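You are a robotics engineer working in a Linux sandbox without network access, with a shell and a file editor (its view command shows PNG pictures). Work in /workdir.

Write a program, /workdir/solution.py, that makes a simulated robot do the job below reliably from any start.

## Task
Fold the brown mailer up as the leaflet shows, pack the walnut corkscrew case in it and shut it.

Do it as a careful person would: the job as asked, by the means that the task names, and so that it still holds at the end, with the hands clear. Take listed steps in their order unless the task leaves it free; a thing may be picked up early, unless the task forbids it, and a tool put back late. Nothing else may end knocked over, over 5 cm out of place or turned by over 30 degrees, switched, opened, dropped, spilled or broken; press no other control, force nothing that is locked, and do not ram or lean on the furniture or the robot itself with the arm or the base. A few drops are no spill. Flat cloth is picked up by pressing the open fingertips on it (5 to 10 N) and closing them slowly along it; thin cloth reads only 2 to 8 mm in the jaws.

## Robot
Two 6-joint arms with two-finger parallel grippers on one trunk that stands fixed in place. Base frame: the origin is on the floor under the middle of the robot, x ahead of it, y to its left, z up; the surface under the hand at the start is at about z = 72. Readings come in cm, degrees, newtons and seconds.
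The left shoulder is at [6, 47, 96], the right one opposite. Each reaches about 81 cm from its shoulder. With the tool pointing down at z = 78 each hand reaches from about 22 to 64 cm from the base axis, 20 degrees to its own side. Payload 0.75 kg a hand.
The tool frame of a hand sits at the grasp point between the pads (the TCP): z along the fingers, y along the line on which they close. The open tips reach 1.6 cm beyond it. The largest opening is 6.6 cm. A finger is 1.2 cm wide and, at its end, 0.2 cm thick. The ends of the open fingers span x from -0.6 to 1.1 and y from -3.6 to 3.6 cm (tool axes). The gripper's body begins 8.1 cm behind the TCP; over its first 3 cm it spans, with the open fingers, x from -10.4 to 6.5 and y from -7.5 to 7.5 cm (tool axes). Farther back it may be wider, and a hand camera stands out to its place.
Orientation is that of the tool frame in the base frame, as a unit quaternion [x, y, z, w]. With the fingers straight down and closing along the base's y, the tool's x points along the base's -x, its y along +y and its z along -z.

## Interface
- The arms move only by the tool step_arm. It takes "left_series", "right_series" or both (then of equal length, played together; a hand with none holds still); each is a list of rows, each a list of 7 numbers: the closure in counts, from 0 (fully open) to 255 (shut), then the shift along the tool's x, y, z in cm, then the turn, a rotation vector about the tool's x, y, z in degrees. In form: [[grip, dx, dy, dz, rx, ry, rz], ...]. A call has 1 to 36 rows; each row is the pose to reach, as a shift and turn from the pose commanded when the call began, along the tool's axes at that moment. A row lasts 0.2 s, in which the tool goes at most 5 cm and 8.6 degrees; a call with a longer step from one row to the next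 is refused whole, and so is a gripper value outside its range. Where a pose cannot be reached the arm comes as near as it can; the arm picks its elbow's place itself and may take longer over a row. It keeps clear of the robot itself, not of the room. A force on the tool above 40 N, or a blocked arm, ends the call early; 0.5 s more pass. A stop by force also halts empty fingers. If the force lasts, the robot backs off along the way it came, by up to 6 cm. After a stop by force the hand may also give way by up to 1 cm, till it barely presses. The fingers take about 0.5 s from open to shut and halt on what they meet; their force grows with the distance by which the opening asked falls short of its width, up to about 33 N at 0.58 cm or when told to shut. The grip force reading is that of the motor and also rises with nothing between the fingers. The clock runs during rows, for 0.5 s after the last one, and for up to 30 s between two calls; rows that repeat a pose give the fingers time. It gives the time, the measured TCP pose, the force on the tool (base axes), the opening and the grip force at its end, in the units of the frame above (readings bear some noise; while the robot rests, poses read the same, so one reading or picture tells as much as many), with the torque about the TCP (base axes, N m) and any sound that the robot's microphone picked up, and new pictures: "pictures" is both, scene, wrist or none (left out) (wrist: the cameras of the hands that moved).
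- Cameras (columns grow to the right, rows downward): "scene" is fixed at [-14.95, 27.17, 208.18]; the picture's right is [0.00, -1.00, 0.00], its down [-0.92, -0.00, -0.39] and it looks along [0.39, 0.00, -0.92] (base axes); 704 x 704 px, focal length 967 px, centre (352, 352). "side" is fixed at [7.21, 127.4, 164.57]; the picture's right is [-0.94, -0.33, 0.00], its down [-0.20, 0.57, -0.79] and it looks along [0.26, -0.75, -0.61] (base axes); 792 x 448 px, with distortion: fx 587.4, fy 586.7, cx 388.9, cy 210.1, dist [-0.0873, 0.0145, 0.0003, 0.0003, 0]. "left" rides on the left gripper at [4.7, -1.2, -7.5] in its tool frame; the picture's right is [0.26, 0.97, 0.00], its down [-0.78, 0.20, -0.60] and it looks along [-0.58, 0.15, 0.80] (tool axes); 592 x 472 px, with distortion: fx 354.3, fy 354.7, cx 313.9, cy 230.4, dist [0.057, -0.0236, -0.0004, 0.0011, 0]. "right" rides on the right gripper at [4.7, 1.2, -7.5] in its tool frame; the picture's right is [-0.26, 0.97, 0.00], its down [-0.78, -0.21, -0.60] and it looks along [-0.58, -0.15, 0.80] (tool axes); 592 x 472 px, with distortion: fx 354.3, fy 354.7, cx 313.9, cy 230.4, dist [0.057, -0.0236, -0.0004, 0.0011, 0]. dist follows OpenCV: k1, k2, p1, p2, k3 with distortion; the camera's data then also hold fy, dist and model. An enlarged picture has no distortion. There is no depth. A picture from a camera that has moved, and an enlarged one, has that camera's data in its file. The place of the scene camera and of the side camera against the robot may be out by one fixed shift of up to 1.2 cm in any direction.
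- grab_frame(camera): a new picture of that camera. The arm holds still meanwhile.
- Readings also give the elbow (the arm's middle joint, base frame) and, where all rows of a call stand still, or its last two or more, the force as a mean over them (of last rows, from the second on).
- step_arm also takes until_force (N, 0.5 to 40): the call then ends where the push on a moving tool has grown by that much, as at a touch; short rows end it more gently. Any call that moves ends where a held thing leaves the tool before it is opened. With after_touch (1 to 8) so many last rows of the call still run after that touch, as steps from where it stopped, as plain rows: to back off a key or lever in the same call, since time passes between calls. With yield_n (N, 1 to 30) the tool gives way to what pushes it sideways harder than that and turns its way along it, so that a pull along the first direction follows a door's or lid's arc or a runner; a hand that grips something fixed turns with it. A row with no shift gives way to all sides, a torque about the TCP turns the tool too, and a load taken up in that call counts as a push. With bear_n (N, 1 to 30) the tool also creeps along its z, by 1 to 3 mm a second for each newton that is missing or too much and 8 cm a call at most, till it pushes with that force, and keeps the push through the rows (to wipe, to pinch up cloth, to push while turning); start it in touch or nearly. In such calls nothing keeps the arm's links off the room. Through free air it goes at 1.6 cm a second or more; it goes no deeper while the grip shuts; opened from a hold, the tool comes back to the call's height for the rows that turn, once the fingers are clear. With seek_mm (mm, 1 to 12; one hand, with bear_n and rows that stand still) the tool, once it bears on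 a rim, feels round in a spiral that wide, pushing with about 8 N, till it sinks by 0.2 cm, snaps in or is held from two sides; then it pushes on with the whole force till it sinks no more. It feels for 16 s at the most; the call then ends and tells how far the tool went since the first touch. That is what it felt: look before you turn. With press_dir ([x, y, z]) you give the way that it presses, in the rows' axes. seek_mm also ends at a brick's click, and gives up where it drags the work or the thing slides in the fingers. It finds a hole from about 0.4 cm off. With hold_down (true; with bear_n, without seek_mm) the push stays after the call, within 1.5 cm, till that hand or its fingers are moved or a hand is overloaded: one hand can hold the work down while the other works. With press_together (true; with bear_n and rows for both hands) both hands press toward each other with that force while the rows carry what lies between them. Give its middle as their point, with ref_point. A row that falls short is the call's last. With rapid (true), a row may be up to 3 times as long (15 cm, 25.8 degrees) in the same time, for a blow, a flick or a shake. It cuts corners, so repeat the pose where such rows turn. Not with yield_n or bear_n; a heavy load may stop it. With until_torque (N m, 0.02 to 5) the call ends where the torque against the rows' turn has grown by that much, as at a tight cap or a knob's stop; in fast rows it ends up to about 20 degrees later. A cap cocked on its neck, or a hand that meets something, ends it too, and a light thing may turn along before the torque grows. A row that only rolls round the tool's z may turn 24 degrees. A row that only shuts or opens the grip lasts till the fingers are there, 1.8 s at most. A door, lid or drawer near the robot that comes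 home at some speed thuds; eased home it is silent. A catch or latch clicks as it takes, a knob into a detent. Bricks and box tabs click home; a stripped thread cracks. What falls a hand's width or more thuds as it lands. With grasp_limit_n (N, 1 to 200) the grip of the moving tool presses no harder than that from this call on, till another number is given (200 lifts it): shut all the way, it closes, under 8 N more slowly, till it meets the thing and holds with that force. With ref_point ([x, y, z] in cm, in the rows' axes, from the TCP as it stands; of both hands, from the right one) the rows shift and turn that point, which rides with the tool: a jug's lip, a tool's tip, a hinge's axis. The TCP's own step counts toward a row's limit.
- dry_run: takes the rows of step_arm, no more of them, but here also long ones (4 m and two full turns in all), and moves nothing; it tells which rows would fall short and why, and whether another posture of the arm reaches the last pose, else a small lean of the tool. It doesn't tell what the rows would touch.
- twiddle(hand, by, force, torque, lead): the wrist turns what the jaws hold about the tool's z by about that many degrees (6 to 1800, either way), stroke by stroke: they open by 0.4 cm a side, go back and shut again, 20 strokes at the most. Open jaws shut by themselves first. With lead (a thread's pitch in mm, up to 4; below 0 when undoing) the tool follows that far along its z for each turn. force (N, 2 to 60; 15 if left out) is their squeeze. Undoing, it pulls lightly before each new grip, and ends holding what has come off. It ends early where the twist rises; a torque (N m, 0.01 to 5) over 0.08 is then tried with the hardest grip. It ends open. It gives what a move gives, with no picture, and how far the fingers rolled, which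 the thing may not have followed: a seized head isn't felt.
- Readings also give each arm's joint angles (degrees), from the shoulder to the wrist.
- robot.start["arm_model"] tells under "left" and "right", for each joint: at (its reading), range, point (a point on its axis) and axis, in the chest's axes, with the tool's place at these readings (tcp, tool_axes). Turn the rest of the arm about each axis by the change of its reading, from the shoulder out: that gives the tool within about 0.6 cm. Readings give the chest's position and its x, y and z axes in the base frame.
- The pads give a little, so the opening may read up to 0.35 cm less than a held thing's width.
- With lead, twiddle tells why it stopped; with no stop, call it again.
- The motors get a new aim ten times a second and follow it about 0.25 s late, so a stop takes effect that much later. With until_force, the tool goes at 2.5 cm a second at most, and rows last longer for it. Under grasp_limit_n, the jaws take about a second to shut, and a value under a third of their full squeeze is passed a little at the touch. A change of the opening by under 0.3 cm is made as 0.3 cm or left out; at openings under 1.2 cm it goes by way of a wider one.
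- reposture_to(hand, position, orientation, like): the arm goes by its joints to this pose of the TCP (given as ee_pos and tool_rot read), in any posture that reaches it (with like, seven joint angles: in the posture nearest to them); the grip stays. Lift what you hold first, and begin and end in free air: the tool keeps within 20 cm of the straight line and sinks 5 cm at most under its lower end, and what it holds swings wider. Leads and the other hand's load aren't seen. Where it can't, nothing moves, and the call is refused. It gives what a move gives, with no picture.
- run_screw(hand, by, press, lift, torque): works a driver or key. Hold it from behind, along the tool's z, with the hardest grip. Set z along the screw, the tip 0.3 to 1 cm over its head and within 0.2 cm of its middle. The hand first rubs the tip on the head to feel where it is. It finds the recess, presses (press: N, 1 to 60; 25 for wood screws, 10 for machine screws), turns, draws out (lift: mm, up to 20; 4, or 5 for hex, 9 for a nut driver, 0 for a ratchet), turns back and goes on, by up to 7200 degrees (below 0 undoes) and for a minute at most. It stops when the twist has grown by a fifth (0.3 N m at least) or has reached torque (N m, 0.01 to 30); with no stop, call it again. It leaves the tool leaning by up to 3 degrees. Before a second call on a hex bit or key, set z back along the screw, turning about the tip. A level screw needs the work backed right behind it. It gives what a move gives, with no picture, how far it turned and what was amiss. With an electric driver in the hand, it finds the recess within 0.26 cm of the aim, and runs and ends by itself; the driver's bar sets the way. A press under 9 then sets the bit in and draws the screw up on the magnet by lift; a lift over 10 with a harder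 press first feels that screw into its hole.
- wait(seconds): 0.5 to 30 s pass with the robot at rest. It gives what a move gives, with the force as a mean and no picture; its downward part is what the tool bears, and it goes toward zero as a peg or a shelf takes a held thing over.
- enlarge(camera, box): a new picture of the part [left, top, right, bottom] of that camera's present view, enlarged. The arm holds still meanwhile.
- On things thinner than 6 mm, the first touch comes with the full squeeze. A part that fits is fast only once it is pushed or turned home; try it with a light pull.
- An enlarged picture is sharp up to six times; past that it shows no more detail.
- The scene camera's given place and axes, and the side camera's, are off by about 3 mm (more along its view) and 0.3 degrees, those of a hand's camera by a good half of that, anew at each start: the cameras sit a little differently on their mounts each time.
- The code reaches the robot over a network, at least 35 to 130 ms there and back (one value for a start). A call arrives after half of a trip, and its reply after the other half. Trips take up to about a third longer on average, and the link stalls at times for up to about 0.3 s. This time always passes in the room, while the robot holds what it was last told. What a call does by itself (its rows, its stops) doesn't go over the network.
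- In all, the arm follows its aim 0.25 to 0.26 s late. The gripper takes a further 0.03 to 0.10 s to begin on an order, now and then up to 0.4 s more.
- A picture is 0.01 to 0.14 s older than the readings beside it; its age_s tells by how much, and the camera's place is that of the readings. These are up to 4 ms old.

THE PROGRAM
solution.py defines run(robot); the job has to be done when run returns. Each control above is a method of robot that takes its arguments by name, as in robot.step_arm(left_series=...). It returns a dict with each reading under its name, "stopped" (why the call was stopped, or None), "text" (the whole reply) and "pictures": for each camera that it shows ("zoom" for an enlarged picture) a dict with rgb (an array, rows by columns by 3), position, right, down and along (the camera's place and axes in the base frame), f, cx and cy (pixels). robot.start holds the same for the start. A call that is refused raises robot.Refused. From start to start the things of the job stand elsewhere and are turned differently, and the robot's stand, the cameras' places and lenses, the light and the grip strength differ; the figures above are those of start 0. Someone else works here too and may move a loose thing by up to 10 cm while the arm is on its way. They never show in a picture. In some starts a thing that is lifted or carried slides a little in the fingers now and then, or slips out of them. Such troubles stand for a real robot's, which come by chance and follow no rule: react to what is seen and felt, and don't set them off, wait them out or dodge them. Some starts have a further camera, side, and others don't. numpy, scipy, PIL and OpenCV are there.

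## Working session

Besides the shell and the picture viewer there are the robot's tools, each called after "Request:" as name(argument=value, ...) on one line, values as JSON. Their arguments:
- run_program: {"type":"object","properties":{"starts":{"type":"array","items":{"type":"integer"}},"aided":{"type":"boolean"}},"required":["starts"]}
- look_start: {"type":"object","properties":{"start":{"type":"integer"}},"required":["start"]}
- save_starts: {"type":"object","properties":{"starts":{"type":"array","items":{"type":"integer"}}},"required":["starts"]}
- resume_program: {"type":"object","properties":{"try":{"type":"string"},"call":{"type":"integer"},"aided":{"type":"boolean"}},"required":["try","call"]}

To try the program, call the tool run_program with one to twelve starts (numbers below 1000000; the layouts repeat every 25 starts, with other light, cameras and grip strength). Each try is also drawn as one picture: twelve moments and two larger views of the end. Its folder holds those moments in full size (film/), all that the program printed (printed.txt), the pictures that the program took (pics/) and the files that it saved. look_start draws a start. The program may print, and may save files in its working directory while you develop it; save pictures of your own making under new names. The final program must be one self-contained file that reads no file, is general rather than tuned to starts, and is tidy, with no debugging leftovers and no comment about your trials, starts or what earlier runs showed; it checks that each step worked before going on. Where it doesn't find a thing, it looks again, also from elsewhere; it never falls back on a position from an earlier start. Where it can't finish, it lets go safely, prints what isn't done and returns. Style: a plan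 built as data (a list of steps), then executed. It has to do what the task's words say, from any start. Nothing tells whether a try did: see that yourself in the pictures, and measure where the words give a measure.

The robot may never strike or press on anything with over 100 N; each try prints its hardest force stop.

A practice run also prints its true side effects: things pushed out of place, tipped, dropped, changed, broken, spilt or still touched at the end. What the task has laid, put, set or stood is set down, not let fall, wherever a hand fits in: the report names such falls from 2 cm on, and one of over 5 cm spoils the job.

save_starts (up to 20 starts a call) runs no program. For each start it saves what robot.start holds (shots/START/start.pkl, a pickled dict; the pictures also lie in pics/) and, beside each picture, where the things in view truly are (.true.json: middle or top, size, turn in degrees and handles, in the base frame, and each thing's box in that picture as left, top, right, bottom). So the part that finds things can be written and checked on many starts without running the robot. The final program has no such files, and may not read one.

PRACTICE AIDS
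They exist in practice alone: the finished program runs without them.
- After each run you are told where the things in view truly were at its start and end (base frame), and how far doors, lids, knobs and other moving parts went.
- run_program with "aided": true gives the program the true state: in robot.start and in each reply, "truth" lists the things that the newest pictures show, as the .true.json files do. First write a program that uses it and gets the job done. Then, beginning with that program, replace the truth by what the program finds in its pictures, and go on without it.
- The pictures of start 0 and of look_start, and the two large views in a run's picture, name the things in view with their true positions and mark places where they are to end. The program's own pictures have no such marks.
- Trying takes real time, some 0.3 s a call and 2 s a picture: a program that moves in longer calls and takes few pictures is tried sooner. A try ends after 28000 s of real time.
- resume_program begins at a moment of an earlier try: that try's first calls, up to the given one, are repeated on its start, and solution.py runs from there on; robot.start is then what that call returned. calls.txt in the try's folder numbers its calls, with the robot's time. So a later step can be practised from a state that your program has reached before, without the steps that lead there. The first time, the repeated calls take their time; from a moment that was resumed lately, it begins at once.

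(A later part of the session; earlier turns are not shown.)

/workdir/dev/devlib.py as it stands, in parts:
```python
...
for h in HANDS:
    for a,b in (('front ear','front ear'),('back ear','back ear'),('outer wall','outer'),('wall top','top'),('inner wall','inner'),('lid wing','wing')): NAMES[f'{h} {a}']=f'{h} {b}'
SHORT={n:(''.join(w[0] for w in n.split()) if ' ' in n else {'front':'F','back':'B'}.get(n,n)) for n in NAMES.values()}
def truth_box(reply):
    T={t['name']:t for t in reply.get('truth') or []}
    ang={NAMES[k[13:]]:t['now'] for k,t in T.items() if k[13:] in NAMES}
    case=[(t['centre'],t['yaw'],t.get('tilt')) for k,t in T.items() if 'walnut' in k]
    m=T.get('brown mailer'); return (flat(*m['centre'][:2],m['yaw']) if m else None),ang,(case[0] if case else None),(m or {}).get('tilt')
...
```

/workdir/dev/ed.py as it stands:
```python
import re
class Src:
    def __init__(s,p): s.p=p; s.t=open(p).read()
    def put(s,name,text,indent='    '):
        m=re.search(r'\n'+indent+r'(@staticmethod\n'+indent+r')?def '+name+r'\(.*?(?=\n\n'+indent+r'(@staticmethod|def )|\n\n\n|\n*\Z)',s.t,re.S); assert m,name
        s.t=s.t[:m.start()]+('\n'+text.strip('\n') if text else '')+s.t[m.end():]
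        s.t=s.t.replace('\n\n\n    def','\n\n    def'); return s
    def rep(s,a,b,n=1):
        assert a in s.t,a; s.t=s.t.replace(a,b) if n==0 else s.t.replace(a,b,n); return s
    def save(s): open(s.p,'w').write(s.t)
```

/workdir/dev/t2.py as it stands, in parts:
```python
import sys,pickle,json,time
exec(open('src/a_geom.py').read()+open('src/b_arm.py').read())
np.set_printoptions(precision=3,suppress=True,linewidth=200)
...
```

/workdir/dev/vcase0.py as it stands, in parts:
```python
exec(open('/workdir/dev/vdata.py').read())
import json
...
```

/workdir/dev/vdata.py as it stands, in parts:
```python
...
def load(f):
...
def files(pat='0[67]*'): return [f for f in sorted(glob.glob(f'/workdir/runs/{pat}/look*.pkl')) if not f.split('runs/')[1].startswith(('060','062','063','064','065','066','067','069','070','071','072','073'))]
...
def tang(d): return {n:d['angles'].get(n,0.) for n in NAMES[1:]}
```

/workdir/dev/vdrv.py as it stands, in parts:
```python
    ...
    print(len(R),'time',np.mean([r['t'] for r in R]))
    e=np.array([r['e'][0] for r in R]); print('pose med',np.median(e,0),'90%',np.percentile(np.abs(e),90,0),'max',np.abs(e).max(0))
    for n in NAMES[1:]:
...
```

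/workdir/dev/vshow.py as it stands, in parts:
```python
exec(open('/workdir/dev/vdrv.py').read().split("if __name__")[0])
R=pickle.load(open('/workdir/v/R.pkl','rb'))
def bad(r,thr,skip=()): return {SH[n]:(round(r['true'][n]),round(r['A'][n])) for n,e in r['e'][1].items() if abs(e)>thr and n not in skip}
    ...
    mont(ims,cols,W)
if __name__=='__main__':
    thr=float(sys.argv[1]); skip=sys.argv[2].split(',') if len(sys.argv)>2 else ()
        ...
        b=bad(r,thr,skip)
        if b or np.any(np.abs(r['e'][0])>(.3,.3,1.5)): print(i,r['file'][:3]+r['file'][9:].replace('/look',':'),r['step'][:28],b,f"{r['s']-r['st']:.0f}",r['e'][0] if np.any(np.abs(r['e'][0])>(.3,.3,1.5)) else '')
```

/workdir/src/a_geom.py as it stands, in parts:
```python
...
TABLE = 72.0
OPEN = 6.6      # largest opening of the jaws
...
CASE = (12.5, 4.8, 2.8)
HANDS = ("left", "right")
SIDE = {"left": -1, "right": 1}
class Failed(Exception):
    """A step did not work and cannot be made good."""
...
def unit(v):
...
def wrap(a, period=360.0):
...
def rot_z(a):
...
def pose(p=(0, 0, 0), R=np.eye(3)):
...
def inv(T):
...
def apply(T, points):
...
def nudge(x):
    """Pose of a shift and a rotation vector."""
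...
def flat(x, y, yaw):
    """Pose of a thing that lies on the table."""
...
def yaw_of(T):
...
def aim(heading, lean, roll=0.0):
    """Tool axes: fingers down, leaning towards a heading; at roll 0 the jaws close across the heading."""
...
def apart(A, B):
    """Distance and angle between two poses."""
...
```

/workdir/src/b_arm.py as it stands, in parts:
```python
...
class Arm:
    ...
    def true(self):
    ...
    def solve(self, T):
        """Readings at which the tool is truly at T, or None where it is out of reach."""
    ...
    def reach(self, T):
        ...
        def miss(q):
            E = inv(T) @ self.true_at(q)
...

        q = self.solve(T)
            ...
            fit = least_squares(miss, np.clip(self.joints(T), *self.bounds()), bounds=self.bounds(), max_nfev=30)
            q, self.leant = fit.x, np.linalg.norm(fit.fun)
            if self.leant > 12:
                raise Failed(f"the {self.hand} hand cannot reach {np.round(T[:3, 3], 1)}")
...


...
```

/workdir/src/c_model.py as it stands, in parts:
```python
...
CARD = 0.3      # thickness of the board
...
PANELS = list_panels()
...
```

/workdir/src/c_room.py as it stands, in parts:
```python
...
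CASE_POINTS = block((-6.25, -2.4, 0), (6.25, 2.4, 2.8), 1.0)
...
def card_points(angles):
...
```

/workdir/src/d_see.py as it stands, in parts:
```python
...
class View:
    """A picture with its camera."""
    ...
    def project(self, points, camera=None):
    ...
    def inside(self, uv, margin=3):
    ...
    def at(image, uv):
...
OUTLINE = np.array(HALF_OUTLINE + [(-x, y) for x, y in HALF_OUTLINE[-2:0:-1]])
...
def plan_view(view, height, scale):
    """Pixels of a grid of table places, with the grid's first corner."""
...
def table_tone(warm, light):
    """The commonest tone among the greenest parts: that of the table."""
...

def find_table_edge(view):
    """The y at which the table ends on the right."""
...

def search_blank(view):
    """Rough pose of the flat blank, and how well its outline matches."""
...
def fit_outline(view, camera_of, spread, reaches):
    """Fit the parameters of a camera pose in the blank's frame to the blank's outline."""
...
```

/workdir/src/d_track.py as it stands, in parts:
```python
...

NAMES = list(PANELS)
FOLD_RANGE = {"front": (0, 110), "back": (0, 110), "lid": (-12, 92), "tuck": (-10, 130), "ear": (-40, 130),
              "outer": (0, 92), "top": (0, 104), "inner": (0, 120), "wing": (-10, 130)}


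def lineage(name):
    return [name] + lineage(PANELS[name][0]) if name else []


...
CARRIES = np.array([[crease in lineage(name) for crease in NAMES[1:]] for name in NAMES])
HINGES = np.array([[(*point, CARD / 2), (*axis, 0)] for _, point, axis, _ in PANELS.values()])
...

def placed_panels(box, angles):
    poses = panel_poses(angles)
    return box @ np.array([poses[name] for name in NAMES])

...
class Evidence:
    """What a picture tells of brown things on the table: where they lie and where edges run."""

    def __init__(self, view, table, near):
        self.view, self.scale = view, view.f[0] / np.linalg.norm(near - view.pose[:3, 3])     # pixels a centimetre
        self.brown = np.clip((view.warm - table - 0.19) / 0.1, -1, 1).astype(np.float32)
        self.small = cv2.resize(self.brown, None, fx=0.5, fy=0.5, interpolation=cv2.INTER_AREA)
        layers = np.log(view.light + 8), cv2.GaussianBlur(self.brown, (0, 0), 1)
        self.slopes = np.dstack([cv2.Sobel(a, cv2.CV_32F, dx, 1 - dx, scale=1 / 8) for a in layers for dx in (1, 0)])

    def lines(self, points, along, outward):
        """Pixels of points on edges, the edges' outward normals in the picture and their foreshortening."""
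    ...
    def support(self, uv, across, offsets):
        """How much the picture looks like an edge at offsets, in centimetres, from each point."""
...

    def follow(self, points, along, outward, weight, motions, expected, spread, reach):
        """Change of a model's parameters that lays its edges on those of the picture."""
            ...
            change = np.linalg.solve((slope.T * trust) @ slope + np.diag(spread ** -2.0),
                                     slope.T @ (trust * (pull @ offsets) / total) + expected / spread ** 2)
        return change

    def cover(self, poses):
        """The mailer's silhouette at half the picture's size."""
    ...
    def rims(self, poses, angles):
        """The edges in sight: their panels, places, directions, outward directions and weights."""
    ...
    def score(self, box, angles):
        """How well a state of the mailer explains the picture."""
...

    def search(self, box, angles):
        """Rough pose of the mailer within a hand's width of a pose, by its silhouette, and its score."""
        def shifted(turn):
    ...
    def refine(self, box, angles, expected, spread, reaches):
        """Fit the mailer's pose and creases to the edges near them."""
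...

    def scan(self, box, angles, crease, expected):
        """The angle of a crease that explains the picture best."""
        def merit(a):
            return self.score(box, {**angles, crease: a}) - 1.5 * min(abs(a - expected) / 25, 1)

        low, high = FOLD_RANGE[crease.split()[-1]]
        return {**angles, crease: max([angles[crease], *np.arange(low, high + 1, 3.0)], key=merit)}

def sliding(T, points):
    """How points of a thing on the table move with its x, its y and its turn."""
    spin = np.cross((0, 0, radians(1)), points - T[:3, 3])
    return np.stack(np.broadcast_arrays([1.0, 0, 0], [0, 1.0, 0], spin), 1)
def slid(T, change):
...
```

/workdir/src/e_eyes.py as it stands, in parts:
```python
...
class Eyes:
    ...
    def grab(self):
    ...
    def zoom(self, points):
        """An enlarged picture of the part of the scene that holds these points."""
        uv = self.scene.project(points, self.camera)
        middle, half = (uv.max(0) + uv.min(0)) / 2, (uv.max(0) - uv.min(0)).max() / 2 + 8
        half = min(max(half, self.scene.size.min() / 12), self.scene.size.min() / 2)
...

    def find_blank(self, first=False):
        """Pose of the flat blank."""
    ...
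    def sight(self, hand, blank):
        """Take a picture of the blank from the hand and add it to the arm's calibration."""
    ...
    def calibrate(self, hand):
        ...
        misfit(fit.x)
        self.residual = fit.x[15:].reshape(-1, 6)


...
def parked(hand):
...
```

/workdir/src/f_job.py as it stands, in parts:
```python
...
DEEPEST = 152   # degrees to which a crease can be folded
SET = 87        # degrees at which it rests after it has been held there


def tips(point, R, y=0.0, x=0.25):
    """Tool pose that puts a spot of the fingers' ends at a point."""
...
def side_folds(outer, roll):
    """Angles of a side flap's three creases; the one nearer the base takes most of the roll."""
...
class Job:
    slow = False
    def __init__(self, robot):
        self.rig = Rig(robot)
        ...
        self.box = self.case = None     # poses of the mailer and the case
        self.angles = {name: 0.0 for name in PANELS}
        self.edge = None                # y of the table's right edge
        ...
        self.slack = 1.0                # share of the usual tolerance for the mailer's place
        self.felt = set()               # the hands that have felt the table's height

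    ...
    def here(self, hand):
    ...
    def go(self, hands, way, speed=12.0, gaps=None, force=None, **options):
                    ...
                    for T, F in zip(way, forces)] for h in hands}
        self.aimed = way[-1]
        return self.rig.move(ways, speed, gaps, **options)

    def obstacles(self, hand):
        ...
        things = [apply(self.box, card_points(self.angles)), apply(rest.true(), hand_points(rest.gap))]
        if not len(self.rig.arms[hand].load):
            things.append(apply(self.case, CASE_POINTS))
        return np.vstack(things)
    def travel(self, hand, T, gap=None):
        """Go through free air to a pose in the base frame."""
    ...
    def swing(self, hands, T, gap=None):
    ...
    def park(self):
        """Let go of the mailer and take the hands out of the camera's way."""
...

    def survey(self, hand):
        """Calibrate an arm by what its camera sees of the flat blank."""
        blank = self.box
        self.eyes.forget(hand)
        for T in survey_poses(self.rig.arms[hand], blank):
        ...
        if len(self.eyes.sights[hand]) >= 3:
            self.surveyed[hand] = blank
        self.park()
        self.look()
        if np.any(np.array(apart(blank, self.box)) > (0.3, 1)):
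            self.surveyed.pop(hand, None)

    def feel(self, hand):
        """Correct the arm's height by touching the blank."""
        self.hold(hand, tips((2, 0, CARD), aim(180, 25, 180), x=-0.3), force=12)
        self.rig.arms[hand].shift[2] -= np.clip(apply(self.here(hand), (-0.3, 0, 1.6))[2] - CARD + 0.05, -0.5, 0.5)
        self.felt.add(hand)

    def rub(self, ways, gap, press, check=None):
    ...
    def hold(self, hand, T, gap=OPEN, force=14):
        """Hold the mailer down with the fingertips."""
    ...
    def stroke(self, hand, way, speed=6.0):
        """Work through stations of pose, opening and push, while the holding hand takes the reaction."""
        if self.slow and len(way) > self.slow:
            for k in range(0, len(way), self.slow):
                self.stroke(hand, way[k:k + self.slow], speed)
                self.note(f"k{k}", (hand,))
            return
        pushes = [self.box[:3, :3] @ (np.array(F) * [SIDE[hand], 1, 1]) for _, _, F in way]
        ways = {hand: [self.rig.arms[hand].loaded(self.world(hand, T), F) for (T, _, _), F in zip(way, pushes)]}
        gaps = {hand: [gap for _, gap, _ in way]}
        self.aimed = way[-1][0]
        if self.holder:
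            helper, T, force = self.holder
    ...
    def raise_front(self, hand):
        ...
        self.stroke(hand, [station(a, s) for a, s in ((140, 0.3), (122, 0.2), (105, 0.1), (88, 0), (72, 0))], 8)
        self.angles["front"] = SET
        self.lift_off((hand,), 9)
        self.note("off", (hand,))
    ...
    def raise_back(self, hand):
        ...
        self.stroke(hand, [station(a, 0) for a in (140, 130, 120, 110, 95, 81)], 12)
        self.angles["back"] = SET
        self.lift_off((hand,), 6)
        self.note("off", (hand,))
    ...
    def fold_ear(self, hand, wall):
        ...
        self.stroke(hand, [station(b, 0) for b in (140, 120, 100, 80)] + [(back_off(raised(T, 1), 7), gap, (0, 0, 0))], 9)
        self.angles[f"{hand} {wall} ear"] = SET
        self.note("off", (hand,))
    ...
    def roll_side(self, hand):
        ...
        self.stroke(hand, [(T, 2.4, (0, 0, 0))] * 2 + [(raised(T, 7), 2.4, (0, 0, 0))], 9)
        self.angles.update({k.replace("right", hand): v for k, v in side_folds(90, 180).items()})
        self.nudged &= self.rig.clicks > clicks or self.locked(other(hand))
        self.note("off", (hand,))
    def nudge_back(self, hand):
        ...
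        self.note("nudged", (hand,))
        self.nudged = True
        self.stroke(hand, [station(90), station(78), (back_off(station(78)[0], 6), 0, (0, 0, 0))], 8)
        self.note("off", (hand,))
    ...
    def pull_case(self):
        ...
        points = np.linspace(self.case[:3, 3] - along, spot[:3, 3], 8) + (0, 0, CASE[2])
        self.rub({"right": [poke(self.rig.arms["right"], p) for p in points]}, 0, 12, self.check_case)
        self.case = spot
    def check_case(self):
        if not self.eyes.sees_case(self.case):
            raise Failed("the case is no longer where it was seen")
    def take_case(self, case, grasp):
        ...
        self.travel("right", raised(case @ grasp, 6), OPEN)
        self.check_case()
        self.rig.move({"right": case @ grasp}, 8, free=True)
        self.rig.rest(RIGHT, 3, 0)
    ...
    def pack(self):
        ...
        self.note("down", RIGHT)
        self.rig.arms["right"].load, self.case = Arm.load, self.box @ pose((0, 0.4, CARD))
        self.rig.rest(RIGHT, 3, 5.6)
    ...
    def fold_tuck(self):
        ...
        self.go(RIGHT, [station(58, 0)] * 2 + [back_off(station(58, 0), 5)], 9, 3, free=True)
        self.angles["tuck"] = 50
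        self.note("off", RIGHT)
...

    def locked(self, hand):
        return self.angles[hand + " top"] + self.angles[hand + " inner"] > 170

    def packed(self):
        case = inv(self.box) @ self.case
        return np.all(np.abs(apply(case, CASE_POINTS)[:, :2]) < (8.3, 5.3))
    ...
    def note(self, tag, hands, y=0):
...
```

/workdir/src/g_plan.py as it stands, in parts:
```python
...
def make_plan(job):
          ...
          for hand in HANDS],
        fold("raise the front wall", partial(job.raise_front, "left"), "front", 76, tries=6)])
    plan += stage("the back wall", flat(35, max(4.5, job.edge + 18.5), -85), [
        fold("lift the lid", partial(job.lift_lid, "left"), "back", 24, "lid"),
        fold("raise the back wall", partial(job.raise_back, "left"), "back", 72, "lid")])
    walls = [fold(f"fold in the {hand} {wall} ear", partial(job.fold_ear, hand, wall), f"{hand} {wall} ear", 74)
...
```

View /workdir/v/a.png

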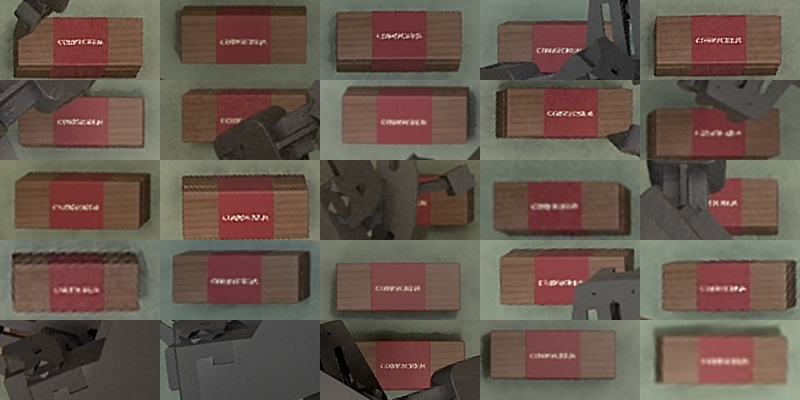

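```bash
cd /workdir && python3 - <<'E'
exec(open('dev/ed.py').read())
s=Src('src/d_track.py')
s.rep('''    def __init__(self, view, table, near):
        self.view, self.scale = view, view.f[0] / np.linalg.norm(near - view.pose[:3, 3])     # pixels a centimetre
        self.brown = np.clip((view.warm - table - 0.19) / 0.1, -1, 1).astype(np.float32)
        self.small = cv2.resize(self.brown, None, fx=0.5, fy=0.5, interpolation=cv2.INTER_AREA)
        layers = np.log(view.light + 8), cv2.GaussianBlur(self.brown, (0, 0), 1)
''','''    def __init__(self, view, table, near):
        self.view, self.scale = view, view.f[0] / np.linalg.norm(near - view.pose[:3, 3])     # pixels a centimetre
        self.tone = view.warm - table
        brown = np.clip((self.tone - 0.19) / 0.1, -1, 1).astype(np.float32)
        self.small = cv2.resize(brown, None, fx=0.5, fy=0.5, interpolation=cv2.INTER_AREA)
        layers = np.log(view.light + 8), cv2.GaussianBlur(brown, (0, 0), 1)
''')
s.rep('''

def sliding(T, points):''','''
    def read(self, box, angles, expected, creases):
        """The state of the mailer, near a rough one, that explains the picture best, and its score."""
        spread = {name: 0.3 if max(expected[k] for k in lineage(name)) < 3 else 8.0 if name in creases else 3.0
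                  for name in NAMES[1:]}
        box, _ = self.refine(box, angles, angles, dict.fromkeys(spread, 0.1), (0.8, 0.5, 0.3))
        for _ in range(2):
            for crease in creases:
                angles = self.scan(box, angles, crease, expected[crease])
            box, angles = self.refine(box, angles, {**expected, **{name: angles[name] for name in creases}}, spread, (0.25, 0.15))
        return self.score(box, angles), box, angles

    def search_case(self):
        """Rough pose of the case, by its red band between two ends of wood."""
        scale = 2
        uv, corner = plan_view(self.view, TABLE + CASE[2], scale)
        tone = self.view.at(self.tone, uv) * self.view.inside(uv)
        red, brown = np.float32(tone > RED), np.float32(tone > 0.2)
        grid = np.stack(np.meshgrid(*[np.arange(-18, 19) / scale] * 2), -1)
        best = (-1, None)
        for yaw in range(0, 180, 5):
            x, y = np.abs(grid @ rot_z(yaw)[:2, :2]).transpose(2, 0, 1)
            band, top, ring = ((x < a) & (y < b) for a, b in ((BAND, 2.4), (6.25, 2.4), (8, 4.2)))
            band, ends, ring = (np.float32(part / part.sum()) for part in (band, top & ~band, ring & ~top))
            match = cv2.matchTemplate(red, 2 * band - ends - ring, cv2.TM_CCORR) + cv2.matchTemplate(brown, ends - ring, cv2.TM_CCORR)
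            _, top, _, where = cv2.minMaxLoc(match)
            best = max(best, (top, flat(*(corner + (np.array(where) + 18) / scale), yaw)), key=lambda found: found[0])
        return best[1]

    def fit_case(self, case):
        """Lay the case's edges on those of the picture; gives how well they match, and the pose."""
        for reach in (0.8, 0.5, 0.3, 0.2):
            points, along, outward = (CASE_EDGES @ case[:3, :3].T).transpose(1, 0, 2)
            points = points + case[:3, 3]
            weight = 0.5 * ((CASE_EDGES[:, 0, 2] > 0) | (((self.view.pose[:3, 3] - points) * outward).sum(1) > 0))
            case = slid(case, self.follow(points, along, outward, weight, sliding(case, points), 0, np.array([2, 2, 10.0]), reach))
        uv, across, length = self.lines(points, along, outward)
        return (weight * length) @ self.support(uv, across, np.array([-0.1, 0, 0.1])).mean(1), case

    def shows_case(self, case):
        """Whether the case's band is red and its ends are not, as far as they lie in the picture."""
        spots = np.mgrid[-5.6:5.7:0.7, -1.8:1.9:0.6, CASE[2]:3].reshape(3, -1).T
        uv = self.view.project(apply(case, spots))
        seen, red = self.view.inside(uv), self.view.at(self.tone, uv) > RED
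        band, ends = seen & (np.abs(spots[:, 0]) < BAND - 0.5), seen & (np.abs(spots[:, 0]) > BAND + 0.7)
        return red[band].sum() > 0.55 * max(band.sum(), 12) and red[ends].sum() <= 0.1 * ends.sum()

    def find_case(self):
        """Pose of the case, or None where it is not in sight."""
        rough = self.search_case()
        _, case = max((self.fit_case(rough @ pose(R=rot_z(turn))) for turn in (0, 90)), key=lambda found: found[0])
        return case if self.shows_case(case) else None


def sliding(T, points):''')
s.rep('''

def placed_panels(''','''BAND = 2.5      # half the length of the red band round the case
RED = 0.58      # by how much it is warmer in tone than the table, at least
CASE_EDGES = np.array([[(*(half[1] * out + s * along)[:2], z), along, out] for z in (0, CASE[2])
                       for turn, half in zip((0, 90, 180, 270), ((6.25, 2.4), (2.4, 6.25)) * 2)
                       for along, out in [rot_z(turn).T[:2]] for s in np.arange(0.4 - half[0], half[0] - 0.3, 0.5)])


def placed_panels(''')
s.save()
s=Src('src/d_see.py')
s.rep('''def find_table_edge(view):''','''def tone_round(view, place):
    """The table's tone round a place."""
    uv = view.project(place + np.mgrid[-30:31, -30:31, :1].reshape(3, -1).T)
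    uv = uv[view.inside(uv)]
    return table_tone(view.at(view.warm, uv), view.at(view.light, uv))


def find_table_edge(view):''').save()
E
cat > dev/vcase.py <<'E'
exec(open('/workdir/dev/vdata.py').read())
def one(f):
    d=load(f)
    if d['true'] is None: return None
    p=d['true'][:3,3]; t=time.time(); C=Evidence(d['full'],tone_round(d['full'],p),p).find_case()
    T=d['D']@flat(*d['case'][0][:2],d['case'][1]) if d['case'] else None
    e=None
    if C is not None and T is not None: E=inv(T)@C; e=np.r_[E[:2,3],wrap(yaw_of(E),180)]
    return d['file'][:3]+d['file'][9:].replace('/look',':'),d['step'],C,T,e,time.time()-t
from multiprocessing import Pool
cv2.setNumThreads(1)
with Pool(2) as p: R=[r for r in p.map(one,files(sys.argv[1]),8) if r]
e=np.array([r[4] for r in R if r[4] is not None]); print(len(R),len(e),np.median(e,0),np.percentile(np.abs(e),[90,99,100],axis=0),np.mean([r[5] for r in R]))
print('off',[(r[0],r[4]) for r in R if r[4] is not None and np.any(np.abs(r[4])>(.4,.3,2.5))][:20])
print('missed',[(r[0],r[1][:14]) for r in R if r[2] is None and r[3] is not None][:40])
print('extra',[(r[0],r[2][:2,3]) for r in R if r[2] is not None and r[3] is None][:20])
E
OMP_NUM_THREADS=1 python3 dev/vcase.py '0[67]*'
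```

```text
676 662 [0.01 0.03 0.15] [[0.18 0.2  0.7 ]
 [0.42 0.67 1.14]
 [0.97 1.34 1.34]] 0.04107794253783818
off [('0611:003', array([ 0.46, -0.28,  0.15])), ('06110:003', array([-0.39,  0.44,  0.72])), ('06113:003', array([-0.28,  0.48, -0.28])), ('06117:003', array([-0.29,  0.85, -0.1 ])), ('06122:003', array([ 0.26,  0.38, -0.13])), ('0613:003', array([-0.09,  0.78, -0.11])), ('0619:003', array([-0.13,  1.02,  0.36])), ('06810:004', array([-0.39,  0.44,  0.72])), ('06810:428', array([ 0.01,  0.3 , -0.26])), ('06813:004', array([-0.28,  0.48, -0.28])), ('06819:003', array([0.3 , 0.71, 0.03])), ('06823:004', array([-0.63, -0.65,  0.13])), ('0683:003', array([-0.09,  0.78, -0.11])), ('0689:004', array([-0.13,  1.02,  0.36])), ('07411:003', array([ 0.34,  1.34, -0.63])), ('07412:004', array([ 0.46, -0.12,  0.23])), ('07414:005', array([-0.57,  0.12,  0.28])), ('07416:003', array([-0.53, -0.25,  0.21])), ('07420:003', array([-0.96,  0.12,  0.13])), ('0748:003', array([ 0.97, -0.64,  0.35]))]
missed [('06810:485', 'close the lid'), ('06810:498', 'press the lid '), ('06819:495', 'close the lid'), ('06819:508', 'press the lid '), ('0687:502', 'close the lid'), ('0687:522', 'close the lid'), ('0687:534', 'press the lid '), ('07411:495', 'close the lid'), ('07412:558', 'close the lid'), ('07414:615', 'close the lid'), ('07416:469', 'close the lid'), ('07420:497', 'close the lid'), ('07421:475', 'close the lid'), ('0748:462', 'close the lid')]
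extra []
```

```bash
cd /workdir && cat > dev/vseq.py <<'E'
exec(open('/workdir/dev/vdata.py').read())
SH={n:(''.join(w[0] for w in n.split()) if ' ' in n else {'front':'F','back':'B'}.get(n,n)) for n in NAMES}
def live(angles,creases):
    return [c for c in NAMES if c in creases or (c in('back','lid') and angles['back']>20 and angles['left outer']<80) or (c=='lid' and angles['back']>20)]
def look(d,box,guesses,creases):
    tone=tone_round(d['full'],box[:3,3]); F=Evidence(d['full'],tone,box[:3,3]); Z=Evidence(d['zoom'],tone,box[:3,3])
    starts=[(F.search(box,a)[1],a) for a in guesses]
    starts+=[(box,a) for B,a in starts if np.any(np.array(apart(B,box))>(0.5,2))]
    return max((Z.read(B,a,guesses[0],creases) for B,a in starts),key=lambda r:r[0]),Z
def one_run(run):
    out=[]; job=None; seen={n:0. for n in NAMES[1:]}; box=None
    for f in files(run):
        d=load(f); b,h,_=d['before']
        hoped=dict(seen)
        if job is not None:
            hoped.update({n:h[n] for n in NAMES[1:] if h[n]!=job[n]})
            if np.any(np.array(apart(b,tb))>(.6,1)): box=b
        if max(h.values())>80 and job is None: hoped={n:h[n] for n in NAMES[1:]}; seen=dict(hoped); box=b
        st=d['step']; failed=all(hoped[c]==seen[c] for c in d['creases'])
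        if not failed:
            if st=='raise the front wall': hoped.update({'left front ear':-15,'right front ear':-15})
            if st=='raise the back wall': hoped.update({'left back ear':-13,'right back ear':-13,'lid':9})
            if ' ear' in st and 'fold' in st: hoped[d['creases'][0]]=96
            if 'roll in' in st:
                s=st.split()[3]
                hoped.update({s+' outer':90,s+' top':82,s+' inner':97,s+' front ear':90,s+' back ear':90} if d['angles'][s+' inner']>85 else {s+' outer':46,s+' top':42,s+' inner':68})
        job={**h,**{n:d['angles'][n] for n in d['shown']}}; tb=d['true'] if d['true'] is not None else b
        if max(hoped.values())<5 and not d['creases']: box=d['true']; continue
        cre=live(hoped,d['creases'])
        guesses=[hoped]+([seen] if max(abs(seen[n]-hoped[n]) for n in seen)>15 else [])
        t=time.time(); (s,box,seen),Z=look(d,box,guesses,cre)
        E=inv(d['true'])@box; cov=Z.cover(placed_panels(box,seen))
        out.append(dict(file=d['file'],step=st,s=s,st=Z.score(d['true'],{**seen,**{n:d['angles'][n] for n in d['shown']}}),B=box,A=seen,e=(np.r_[E[:2,3],yaw_of(E)],{n:seen[n]-d['angles'][n] for n in d['shown']}),t=time.time()-t,true=tang(d),q=(Z.small[cov>0]<0).mean()))
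    return out
def bad(r,thr,skip=()): return {SH[n]:(round(r['true'][n]),round(r['A'][n])) for n,e in r['e'][1].items() if abs(e)>thr and n not in skip}
def key(r): return r['file'][:3]+r['file'][9:].replace('/look',':')
if __name__=='__main__':
    from multiprocessing import Pool
    cv2.setNumThreads(1)
    runs=sorted({f.split('/')[3] for f in files(sys.argv[1])})
    with Pool(2) as p: R=sum(p.map(one_run,runs,1),[])
    pickle.dump(R,open('/workdir/v/R.pkl','wb'))
    print(len(R),'time',np.mean([r['t'] for r in R]),'q',np.percentile([r['q'] for r in R],[50,90,99,100]))
    e=np.array([r['e'][0] for r in R]); print('pose med',np.median(e,0),'90%',np.percentile(np.abs(e),90,0),'max',np.abs(e).max(0))
    for n in NAMES[1:]:
        v=np.array([r['e'][1][n] for r in R if n in r['e'][1] and abs(r['true'][n])>3]); print(SH[n],len(v),np.median(v).round(1),np.percentile(np.abs(v),[90,100]).round(0),end=' | ')
    print(); last={}
    for i,r in enumerate(R):
        b=bad(r,float(sys.argv[2])); off=np.any(np.abs(r['e'][0])>(.3,.3,1.5))
        if set(b)-set(last) or off: print(i,key(r),r['step'][:24],b,f"{r['s']-r['st']:.0f}",r['e'][0] if off else '')
        last=b
E
OMP_NUM_THREADS=1 python3 dev/vseq.py '0[67]*' 10
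```

```text
multiprocessing.pool.RemoteTraceback: 
"""
Traceback (most recent call last):
  File "/workdir/dev/vseq.py", line 31, in one_run
    t=time.time(); (s,box,seen),Z=look(d,box,guesses,cre)
                                  ~~~~^^^^^^^^^^^^^^^^^^^
  File "/workdir/dev/vseq.py", line 9, in look
    return max((Z.read(B,a,guesses[0],creases) for B,a in starts),key=lambda r:r[0]),Z
           ~~~^^^^^^^^^^^^^^^^^^^^^^^^^^^^^^^^^^^^^^^^^^^^^^^^^^^^^^^^^^^^^^^^^^^^^^
  File "/workdir/dev/vseq.py", line 9, in <genexpr>
    return max((Z.read(B,a,guesses[0],creases) for B,a in starts),key=lambda r:r[0]),Z
                ~~~~~~^^^^^^^^^^^^^^^^^^^^^^^^
  File "sol", line 829, in read
  File "sol", line 829, in <genexpr>
KeyError: 'base'
"""

The above exception was the direct cause of the following exception:

Traceback (most recent call last):
  File "/workdir/dev/vseq.py", line 41, in <module>
    with Pool(2) as p: R=sum(p.map(one_run,runs,1),[])
                             ~~~~~^^^^^^^^^^^^^^^^
KeyError: 'base'
```

```bash
cd /workdir && python3 - <<'E'
exec(open('dev/ed.py').read())
s=Src('src/d_track.py')
s.rep('''def lineage(name):
    return [name] + lineage(PANELS[name][0]) if name else []''','''def lineage(name):
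    """The creases between a panel and the base."""
    return [] if name == "base" else [name] + lineage(PANELS[name][0])''')
s.rep('NAMES[1:]','CREASES',0).rep('NAMES = list(PANELS)\n','NAMES = list(PANELS)\nCREASES = NAMES[1:]      # each is named after the panel that it carries\n').save()
Src('src/f_job.py').rep('{name: 0.0 for name in PANELS}','dict.fromkeys(CREASES, 0.0)').save()
E
sed -i 's/^NAMES={/TNAMES={/; s/NAMES\[f/TNAMES[f/; s/NAMES.values()/TNAMES.values()/; s/ang={NAMES\[k/ang={TNAMES[k/; s/in NAMES}/in TNAMES}/' dev/devlib.py; grep -n NAMES dev/devlib.py | cut -c1-110
time OMP_NUM_THREADS=1 python3 dev/vseq.py '0[67]*' 10
```

```text
5:TNAMES={'front wall':'front','back wall':'back','lid':'lid','tuck flap':'tuck'}
7:    for a,b in (('front ear','front ear'),('back ear','back ear'),('outer wall','outer'),('wall top','top'),
8:SHORT={n:(''.join(w[0] for w in n.split()) if ' ' in n else {'front':'F','back':'B'}.get(n,n)) for n in TNAM
11:    ang={TNAMES[k[13:]]:t['now'] for k,t in T.items() if k[13:] in TNAMES}
393 time 1.7953368234270402 q [0.02 0.04 0.08 0.1 ]
pose med [-0.    0.02 -0.07] 90% [0.08 0.1  0.57] max [0.14 0.19 0.9 ]
F 234 -1.3 [11. 20.] | B 206 0.0 [ 1. 11.] | lid 233 0.2 [ 9. 45.] | tuck 24 -0.7 [46. 73.] | lfe 294 0.3 [ 3. 27.] | lbe 279 0.2 [2. 7.] | lo 93 0.3 [ 1. 23.] | lt 93 -4.2 [15. 39.] | li 80 -2.9 [11. 13.] | lw 50 -0.4 [13. 17.] | rfe 256 0.7 [ 5. 23.] | rbe 186 0.6 [3. 7.] | ro 130 -0.2 [1. 5.] | rt 149 1.3 [11. 57.] | ri 126 -0.5 [ 5. 68.] | rw 53 -0.4 [ 2. 41.] | 
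19 06110:178 raise the front wall {'lfe': (0, -14)} 5 
22 06110:224 set the mailer square fo {'lid': (25, 42)} 69 
43 06113:292 set the mailer square fo {'rfe': (86, 100)} 5 
58 06117:314 raise the right outer wa {'rt': (40, 72)} 96 
60 06117:350 roll in the right inner  {'rt': (42, 100), 'ri': (68, 0)} 24 
74 06122:261 raise the right outer wa {'rt': (36, 72)} 29 
81 0613:104 raise the front wall {'lfe': (1, -15)} -2 
83 0613:139 raise the back wall {'lbe': (-1, -13), 'lid': (26, 4), 'lfe': (1, -15)} 74 
105 0616:341 roll in the right inner  {'ri': (35, 48), 'rt': (57, 43)} 71 
122 06810:382 roll in the left inner w {'lt': (80, 70)} 33 
127 06810:464 fold the tuck flap {'lt': (80, 70), 'tuck': (50, 8)} 54 
131 06813:130 raise the front wall {'lfe': (1, -15), 'rfe': (0, -15)} 0 
133 06813:172 raise the back wall {'lfe': (1, -14), 'lid': (24, 3)} 88 
134 06813:185 set the mailer square fo {'rfe': (1, -14), 'lfe': (1, -13)} 5 
144 06813:330 set the mailer square fo {'rfe': (-38, -16), 'lfe': (-38, -14)} -22 
167 06819:394 roll in the left inner w {'lt': (83, 72)} -4 
170 06819:440 fold the right wing {'lt': (83, 72), 'li': (96, 86)} 3 
180 0683:169 raise the front wall {'lfe': (1, -15)} 0 
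182 0683:211 raise the back wall {'lid': (26, 3), 'lfe': (1, -15)} 81 
183 0683:223 set the mailer square fo {'rfe': (1, -14), 'B': (86, 97), 'lid': (26, 5), 'lfe': (1, -15)} 15 
185 0683:247 set the mailer square fo {'rw': (39, -1), 'rfe': (1, -14), 'lid': (50, 12), 'lw': (15, -1), 'lfe': (1, -15)} -5 
187 0683:273 set the mailer square fo {'rw': (39, -2), 'rfe': (1, -14), 'lw': (16, -1), 'lfe': (1, -15)} -3 
190 0683:311 set the mailer square fo {'rw': (39, -2), 'rfe': (1, -14), 'lw': (16, -1), 'lfe': (1, -15)} -15 
192 0684:127 raise the front wall {'lfe': (0, -14)} 41 
195 0684:182 set the mailer square fo {'rfe': (1, -14), 'lfe': (0, -12)} -9 
226 0687:482 fold the tuck flap {'tuck': (52, 4)} -12 
227 0687:502 close the lid {'tuck': (78, 5), 'lid': (40, 50)} 15 
252 07411:379 roll in the left inner w {'li': (98, 85)} 21 
259 07411:495 close the lid {'li': (98, 87)} 13 
260 07412:162 raise the front wall {'rfe': (0, -15), 'lfe': (0, -14)} -5 
274 07412:421 raise the left outer wal {'F': (90, 79)} -9 
277 07412:471 set the mailer square fo {'F': (90, 79)} -11 
278 07412:488 fold the right wing {'lt': (82, 72), 'F': (90, 79)} -11 
283 07414:194 raise the front wall {'rfe': (0, -14), 'lfe': (0, -15)} 52 
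294 07414:396 raise the right outer wa {'F': (89, 79)} 36 
295 07414:420 roll in the right inner  {'rt': (82, 93)} -6 
296 07414:433 set the mailer square fo {'rt': (82, 93), 'F': (90, 79)} 3 
297 07414:454 raise the left outer wal {'F': (90, 79), 'rt': (82, 93), 'lo': (50, 74), 'lt': (40, 1)} -25 
301 07414:514 set the mailer square fo {'rt': (82, 93), 'F': (90, 79)} -8 
308 07416:100 raise the front wall {'lfe': (0, -15), 'rfe': (0, -15)} -9 
320 07416:310 roll in the right inner  {'F': (89, 74)} -6 
322 07416:352 roll in the left inner w {'lt': (80, 64), 'F': (89, 71)} 3 
329 07416:469 close the lid {'lt': (80, 64), 'tuck': (88, 108), 'F': (89, 70)} 9 
342 07420:351 roll in the right inner  {'F': (89, 78)} 21 
343 07420:372 raise the left outer wal {'lo': (62, 74), 'lt': (24, 3)} -13 
349 07420:475 fold the tuck flap {'tuck': (48, 6)} -4 
363 07421:336 raise the left outer wal {'F': (91, 77)} -0 
386 0748:358 roll in the left inner w {'li': (98, 87)} 20 
391 0748:440 fold the tuck flap {'tuck': (51, 16), 'li': (98, 87)} -6 
real	6m9.778s
user	12m5.380s
sys	0m1.342s
```

```bash
cd /workdir && python3 - <<'E'
exec(open('dev/ed.py').read())
s=Src('src/d_track.py')
s.put('refine','''    def refine(self, box, angles, creases, reaches):
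        """Fit the mailer's pose and some of its creases to the edges near them."""
        for reach in reaches:
            poses = placed_panels(box, angles)
            panels, points, *lines = self.rims(poses, angles)
            free = [NAMES.index(name) for name in creases]
            pivots, axes = np.einsum("kij,kcj->cki", poses[free, :3, :3], HINGES[free])
            folding = radians(1) * np.cross(axes, points[:, None] - pivots - poses[free, :3, 3]) * CARRIES[panels][:, free, None]
            change = self.follow(points, *lines, np.hstack([sliding(box, points), folding]), np.r_[1, 1, [3] * (1 + len(free))], reach)
            box = slid(box, change)
            angles = {**angles, **{name: np.clip(angles[name] + by, *fold_range(name)) for name, by in zip(creases, change[3:])}}
        return box, angles''')
s.put('scan','''    def scan(self, box, angles, crease, expected):
        """The two angles of a crease that explain the picture best."""
        tries = np.arange(*fold_range(crease), FOLDS[crease.split()[-1]][2])
        merits = np.array([self.merit(box, {**angles, crease: a}, expected) for a in tries])
        best = tries[merits.argmax()]
        return best, tries[np.argmax(merits - 1e6 * (np.abs(tries - best) < 8))]''')
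s.put('read','''    def read(self, box, angles, expected, creases):
        """The state of the mailer, near a rough one, that explains the picture best."""
        def best(*states):
            return max(states, key=lambda state: self.merit(*state, expected))

        def polished(box, angles):
            return best((box, angles), self.refine(box, angles, creases, (0.25, 0.15)))

        box, _ = self.refine(box, angles, [], (0.8, 0.5, 0.3))
        state = best(polished(box, angles), self.refine(box, angles, creases, (0.8, 0.5, 0.3, 0.15)))
        for crease in creases:
            box, angles = state
            for a in self.scan(box, angles, crease, expected):
                tried = {**angles, crease: a}
                for child in creases:
                    if PANELS[child][0] == crease and abs(a - angles[crease]) > 3:
                        tried[child] = self.scan(box, tried, child, expected)[0]
                state = best(state, polished(box, tried))
        return state''')
s.rep('''    def search(self, box, angles):''','''    def merit(self, box, angles, expected):
        return self.score(box, angles) - 4 * sum(min(abs(angles[name] - expected[name]) / 25, 1) for name in CREASES)

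    def search(self, box, angles):''')
s.rep('motions, expected, spread, reach):','motions, spread, reach):').rep(''',
                                     slope.T @ (trust * (pull @ offsets) / total) + expected / spread ** 2)''',''', slope.T @ (trust * (pull @ offsets) / total))''')
s.rep('sliding(case, points), 0, np','sliding(case, points), np')
s.rep('''FOLD_RANGE = {"front": (0, 110), "back": (0, 110), "lid": (-12, 92), "tuck": (-10, 130), "ear": (-40, 130),
              "outer": (0, 92), "top": (0, 104), "inner": (0, 120), "wing": (-10, 130)}
''','''FOLDS = {"front": (0, 110, 2.5), "back": (0, 105, 1.5), "lid": (-12, 93, 1.5), "tuck": (-8, 120, 3), "ear": (-40, 125, 3),
         "outer": (0, 92, 2), "top": (0, 104, 3), "inner": (0, 110, 3), "wing": (-8, 125, 3)}     # least, most, step of a search


def fold_range(crease):
    return FOLDS[crease.split()[-1]][:2]
''')
s.rep('''[[crease in lineage(name) for crease in CREASES] for name in NAMES]''','''[[crease in lineage(name) for crease in NAMES] for name in NAMES]''')
s.save()
s=Src('dev/vseq.py')
s.rep("    return max((Z.read(B,a,guesses[0],creases) for B,a in starts),key=lambda r:r[0]),Z","    B,A=max((Z.read(B,a,guesses[0],creases) for B,a in starts),key=lambda r:Z.merit(*r,guesses[0]))\n    return (Z.score(B,A),B,A),Z")
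s.rep("            if ' ear' in st","            if st=='fold the tuck flap': hoped['lid']=7\n            if st=='raise the right outer wall': hoped['front']=89\n            if ' ear' in st").save()
E
time OMP_NUM_THREADS=1 python3 dev/vseq.py '07*' 8
```

```text
155 time 2.361380255606867 q [0.02 0.03 0.04 0.04]
pose med [-0.01  0.04 -0.14] 90% [0.06 0.09 0.58] max [0.08 0.14 0.91]
F 153 -0.7 [2. 5.] | B 139 -0.4 [2. 3.] | lid 103 1.1 [2. 4.] | tuck 18 -2.3 [6. 6.] | lfe 147 -0.5 [3. 6.] | lbe 132 0.5 [1. 2.] | lo 64 0.2 [1. 7.] | lt 64 -0.4 [10. 18.] | li 55 -1.1 [2. 3.] | lw 30 -0.6 [5. 5.] | rfe 145 0.6 [4. 6.] | rbe 129 0.6 [2. 2.] | ro 82 0.1 [1. 3.] | rt 83 0.9 [10. 10.] | ri 73 -0.4 [2. 2.] | rw 34 -0.6 [1. 1.] | 
37 07412:442 roll in the left inner w {'lt': (82, 72)} 16 
57 07414:420 roll in the right inner  {'rt': (82, 92)} 6 
59 07414:454 raise the left outer wal {'rt': (82, 92), 'lt': (40, 49)} 12 
105 07420:372 raise the left outer wal {'lt': (24, 42)} 15 
125 07421:336 raise the left outer wal {'lt': (17, 28)} 17 
real	3m28.871s
user	6m13.029s
sys	0m0.548s
```

```bash
cd /workdir && python3 - <<'E'
exec(open('dev/ed.py').read())
s=Src('src/d_track.py')
s.put('shows_case','''    def shows_case(self, case, within):
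        """Whether the red band lies where it would with the case at this pose."""
        spots = np.mgrid[-5:5.1:0.25, -5:5.1:0.25, CASE[2]:3].reshape(3, -1).T
        uv = self.view.project(apply(case, spots))
        red = spots[self.view.inside(uv) & (self.view.at(self.tone, uv) > RED), :2]
        return 11 < len(red) * 0.25 ** 2 < 40 and np.linalg.norm(red.mean(0) * (0.6, 1)) < within''')
s.rep('self.shows_case(case) else','self.shows_case(case, 0.9) else')
s.rep('''    def search_case(self):''','''    def shows_mailer(self, box, angles):
        """Whether the picture is brown where the mailer would be."""
        covered = self.small[self.cover(placed_panels(box, angles)) > 0]
        return np.count_nonzero(covered > 0) > 0.8 * len(covered)

    def search_case(self):''')
s.rep('''    def __init__(self, view, table, near):
        self.view, self.scale = view, view.f[0] / np.linalg.norm(near - view.pose[:3, 3])     # pixels a centimetre
        self.tone = view.warm - table
''','''    def __init__(self, view, near, table=None):
        self.view, self.scale = view, view.f[0] / np.linalg.norm(near - view.pose[:3, 3])     # pixels a centimetre
        self.table = tone_round(view, near) if table is None else table
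        self.tone = view.warm - self.table
''')
s.rep("by its silhouette, and its score.","by its silhouette.").rep("key=lambda found: found[0])\n\n    def refine","key=lambda found: found[0])[1]\n\n    def refine")
s.save()
s=Src('src/e_eyes.py')
s.put('find_blank','''    def find_blank(self, full, first):
        """Pose of the flat blank; the first time, its size tells how far off the camera truly is."""
        rough, match = search_blank(full)
        if match < 0.5:
            raise Failed("the flat mailer is not in sight")
        view = self.zoom(apply(rough, np.c_[OUTLINE, np.zeros(len(OUTLINE))]))

        def placed(x):
            return rough @ pose((x[0], x[1], 0), rot_z(x[2]))

        def camera(x):
            return pose(x[3] * view.pose[:3, 2]) @ view.pose if first else view.pose

        fit = fit_outline(view, lambda x: inv(placed(x)) @ camera(x), np.array([2, 2, 5, 1.0]), (20, 8, 4, 2))
        if fit is None:
            raise Failed("the mailer's outline is not clear")
        self.camera = full.pose = camera(fit[0])
        return placed(fit[0])

    def find_mailer(self, full, box, guesses, creases):
        """Pose and angles of the mailer; of the guesses at its angles the first is the likeliest."""
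        wide = Evidence(full, box[:3, 3])
        starts = [(wide.search(box, angles), angles) for angles in guesses]
        starts += [(box, angles) for B, angles in starts if np.any(np.array(apart(B, box)) > (0.5, 2))]
        close = Evidence(self.zoom(np.vstack([apply(B, card_points(angles)) for B, angles in starts])), box[:3, 3], wide.table)
        state = max((close.read(*start, guesses[0], creases) for start in starts), key=lambda state: close.merit(*state, guesses[0]))
        if not close.shows_mailer(*state):
            raise Failed("the mailer is not in sight as it should be")
        return state

    def from_hand(self, hand, near):
        """What a hand's camera shows round a place."""
        arm = self.rig.arms[hand]
        view = View(self.robot.grab_frame(camera=hand)["pictures"][hand])
        view.pose = arm.true() @ inv(arm.read) @ view.pose @ nudge(arm.mount)
        return Evidence(view, near)''')
s.put('sees_case','').rep('''        self.residual = fit.x[15:].reshape(-1, 6)\n''','').rep('.max() / 2 + 8','.max() / 2 + 16')
s.put('parked','''def parked(hand, ahead=0):
    """Where a hand waits, out of the scene camera's way."""
    return pose((29 + ahead, -SIDE[hand] * (33 + ahead / 4), TABLE + 32 + ahead / 4), aim(SIDE[hand] * (31 - ahead), 0))''','')
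s.save()
s=Src('src/b_arm.py').rep('''            q, self.leant = fit.x, np.linalg.norm(fit.fun)
            if self.leant > 12:''','''            q = fit.x
            if np.linalg.norm(fit.fun) > 12:''').save()
s=Src('src/f_job.py')
s.rep('    slow = False\n','    """The robot\'s skills, and what it knows of the mailer and the case."""\n\n')
s.rep('''        if self.slow and len(way) > self.slow:
            for k in range(0, len(way), self.slow):
                self.stroke(hand, way[k:k + self.slow], speed)
                self.note(f"k{k}", (hand,))
            return
''','').rep('        self.aimed = way[-1][0]\n','').rep('        self.aimed = way[-1]\n','')
s.rep('''        self.angles = dict.fromkeys(CREASES, 0.0)
''','''        self.angles = dict.fromkeys(CREASES, 0.0)       # as last seen, or as the last step should have left them
        self.seen = dict(self.angles)
        self.stowed = None              # the case's pose in the mailer's frame, once it has been seen in there
''')
s.rep('''        if not len(self.rig.arms[hand].load):
            things''','''        if self.case is not None and not len(self.rig.arms[hand].load):
            things''')
s.put('begin','').put('look','')
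s.rep('''    def survey(self, hand):''','''    def observe(self, creases):
        """Find the mailer and the case in the scene camera's pictures."""
        full = self.eyes.grab()
        if max(self.angles.values()) < 5 and not creases:
            self.box = self.eyes.find_blank(full, first=self.box is None)
        else:
            if self.angles["back"] > 20:
                creases += ("lid",) if self.locked("left") else ("back", "lid")
            guesses = [self.angles] + [self.seen] * (max(abs(self.seen[name] - a) for name, a in self.angles.items()) > 15)
            self.box, self.angles = self.eyes.find_mailer(full, self.box, guesses, [name for name in CREASES if name in creases])
        self.seen = dict(self.angles)
        if self.edge is None:
            self.edge = find_table_edge(full)
        self.place_case(Evidence(full, self.box[:3, 3]).find_case())

    def place_case(self, case):
        """Take note of where the case has been seen; hidden in the mailer, it goes where that goes."""
        if case is not None:
            inside = np.all(np.abs(apply(inv(self.box) @ case, CASE_POINTS)[:, :2]) < (8.5, 5.5)) and self.locked("left")
            self.case, self.stowed = case, inv(self.box) @ case if inside else None
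        elif self.packed():
            self.case = self.box @ self.stowed

    def look(self, *creases):
        """Bring what is known up to date; where the mailer is not made out, try again with the hands elsewhere."""
        for ahead in (16, 0):
            with suppress(Failed):
                return self.observe(creases)
            self.rig.swing({hand: parked(hand, ahead) for hand in HANDS})
        self.observe(creases)

    def seek_case(self):
        """Look for the case with the right hand's camera, in the mailer and then over the table."""
        arm = self.rig.arms["right"]
        for spot in [self.box[:3, 3]] + [np.array([x, y, TABLE]) for x, y in ((54, -12), (54, 4), (42, -14))]:
            ray = unit((spot - arm.shoulder) * [1, 1, 0])
            T = pose(spot - 13 * ray + [0, 0, 27], aim(degrees(atan2(ray[1], ray[0])) / 2, 0))
            if self.case is None and arm.solve(T) is not None:
                self.travel("right", T, OPEN)
                self.place_case(self.eyes.from_hand("right", spot).find_case())

    def survey(self, hand):''')
s.put('check_case','''    def check_case(self, within):
        if not self.eyes.from_hand("right", self.case[:3, 3]).shows_case(self.case, within):
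            self.case = None
            raise Failed("the case is no longer where it was seen")''')
s.rep('0, 12, self.check_case)','0, 12, partial(self.check_case, 1.8))').rep('        self.check_case()\n','        self.check_case(0.8)\n')
s.put('locked','''    def locked(self, hand):
        return self.angles[hand + " outer"] > 80 and self.angles[hand + " top"] + self.angles[hand + " inner"] > 150''')
s.put('packed','''    def packed(self):
        return self.stowed is not None''')
s.rep('Arm.load, self.box @ pose((0, 0.4, CARD))','Arm.load, None')
s.rep('''        self.angles["front"] = SET
''','''        self.angles.update({"front": 87, "left front ear": -15, "right front ear": -15})
''').rep('''        self.angles["back"] = SET
''','''        self.angles.update({"back": 88, "lid": 9, "left back ear": -13, "right back ear": -13})
''').rep('ear"] = SET','ear"] = 96').rep('SET = 87        # degrees at which it rests after it has been held there\n','')
s.rep('''        self.angles.update({k.replace("right", hand): v for k, v in side_folds(90, 180).items()})
''','''        folds = {"outer": 46, "top": 42, "inner": 68}
        if self.rig.clicks > clicks:
            folds = {"outer": 90, "top": 82, "inner": 97, "front ear": 90, "back ear": 90}
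            self.angles["front"] = 90
        self.angles.update({f"{hand} {name}": a for name, a in folds.items()})
''').rep('self.angles["tuck"] = 50','self.angles.update(lid=7, tuck=50)').rep('''        self.nudged = True
''','''        self.nudged, self.angles["back"] = True, 88
''')
s.put('feel','''    def feel(self, hand):
        """Correct the arm's height by touching the blank."""
        blank = self.box
        self.hold(hand, tips((2, 0, CARD), aim(180, 25, 180), x=-0.3), force=12)
        self.rig.arms[hand].shift[2] -= np.clip(apply(self.here(hand), (-0.3, 0, 1.6))[2] - CARD + 0.05, -0.5, 0.5)
        self.felt[hand] = blank''')
s.rep('''self.felt = set()               # the hands that have felt the table's height''','''self.felt = {}                  # where it lay when each hand felt its height''')
s.rep("        self.felt[hand] = blank","        self.felt[hand] = self.box").rep('''        blank = self.box
        self.hold(hand, tips((2''','''        self.hold(hand, tips((2''')
s.rep('''            self.surveyed[hand] = blank
        self.park()
        self.look()
        if np.any(np.array(apart(blank, self.box)) > (0.3, 1)):
            self.surveyed.pop(hand, None)
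''','''            self.surveyed[hand] = blank
        self.park()
        self.look()
        if np.any(np.array(apart(blank, self.box)) > (0.3, 1)):
            self.surveyed.pop(hand, None)
''')
s.save()
E
grep -n "felt\|surveyed" src/*.py
```

```text
src/f_job.py:65:        self.surveyed = {}              # where the blank lay when each arm was calibrated
src/f_job.py:68:        self.felt = {}                  # where it lay when each hand felt its height
src/f_job.py:166:            self.surveyed[hand] = blank
src/f_job.py:170:            self.surveyed.pop(hand, None)
src/f_job.py:176:        self.felt[hand] = self.box
src/g_plan.py:22:        return lambda: hand in job.surveyed and (place is None or apart(job.surveyed[hand], place)[0] < 9)
src/g_plan.py:29:        *[Step(f"feel the table with the {hand} hand", partial(job.feel, hand), lambda hand=hand: hand in job.felt)
```

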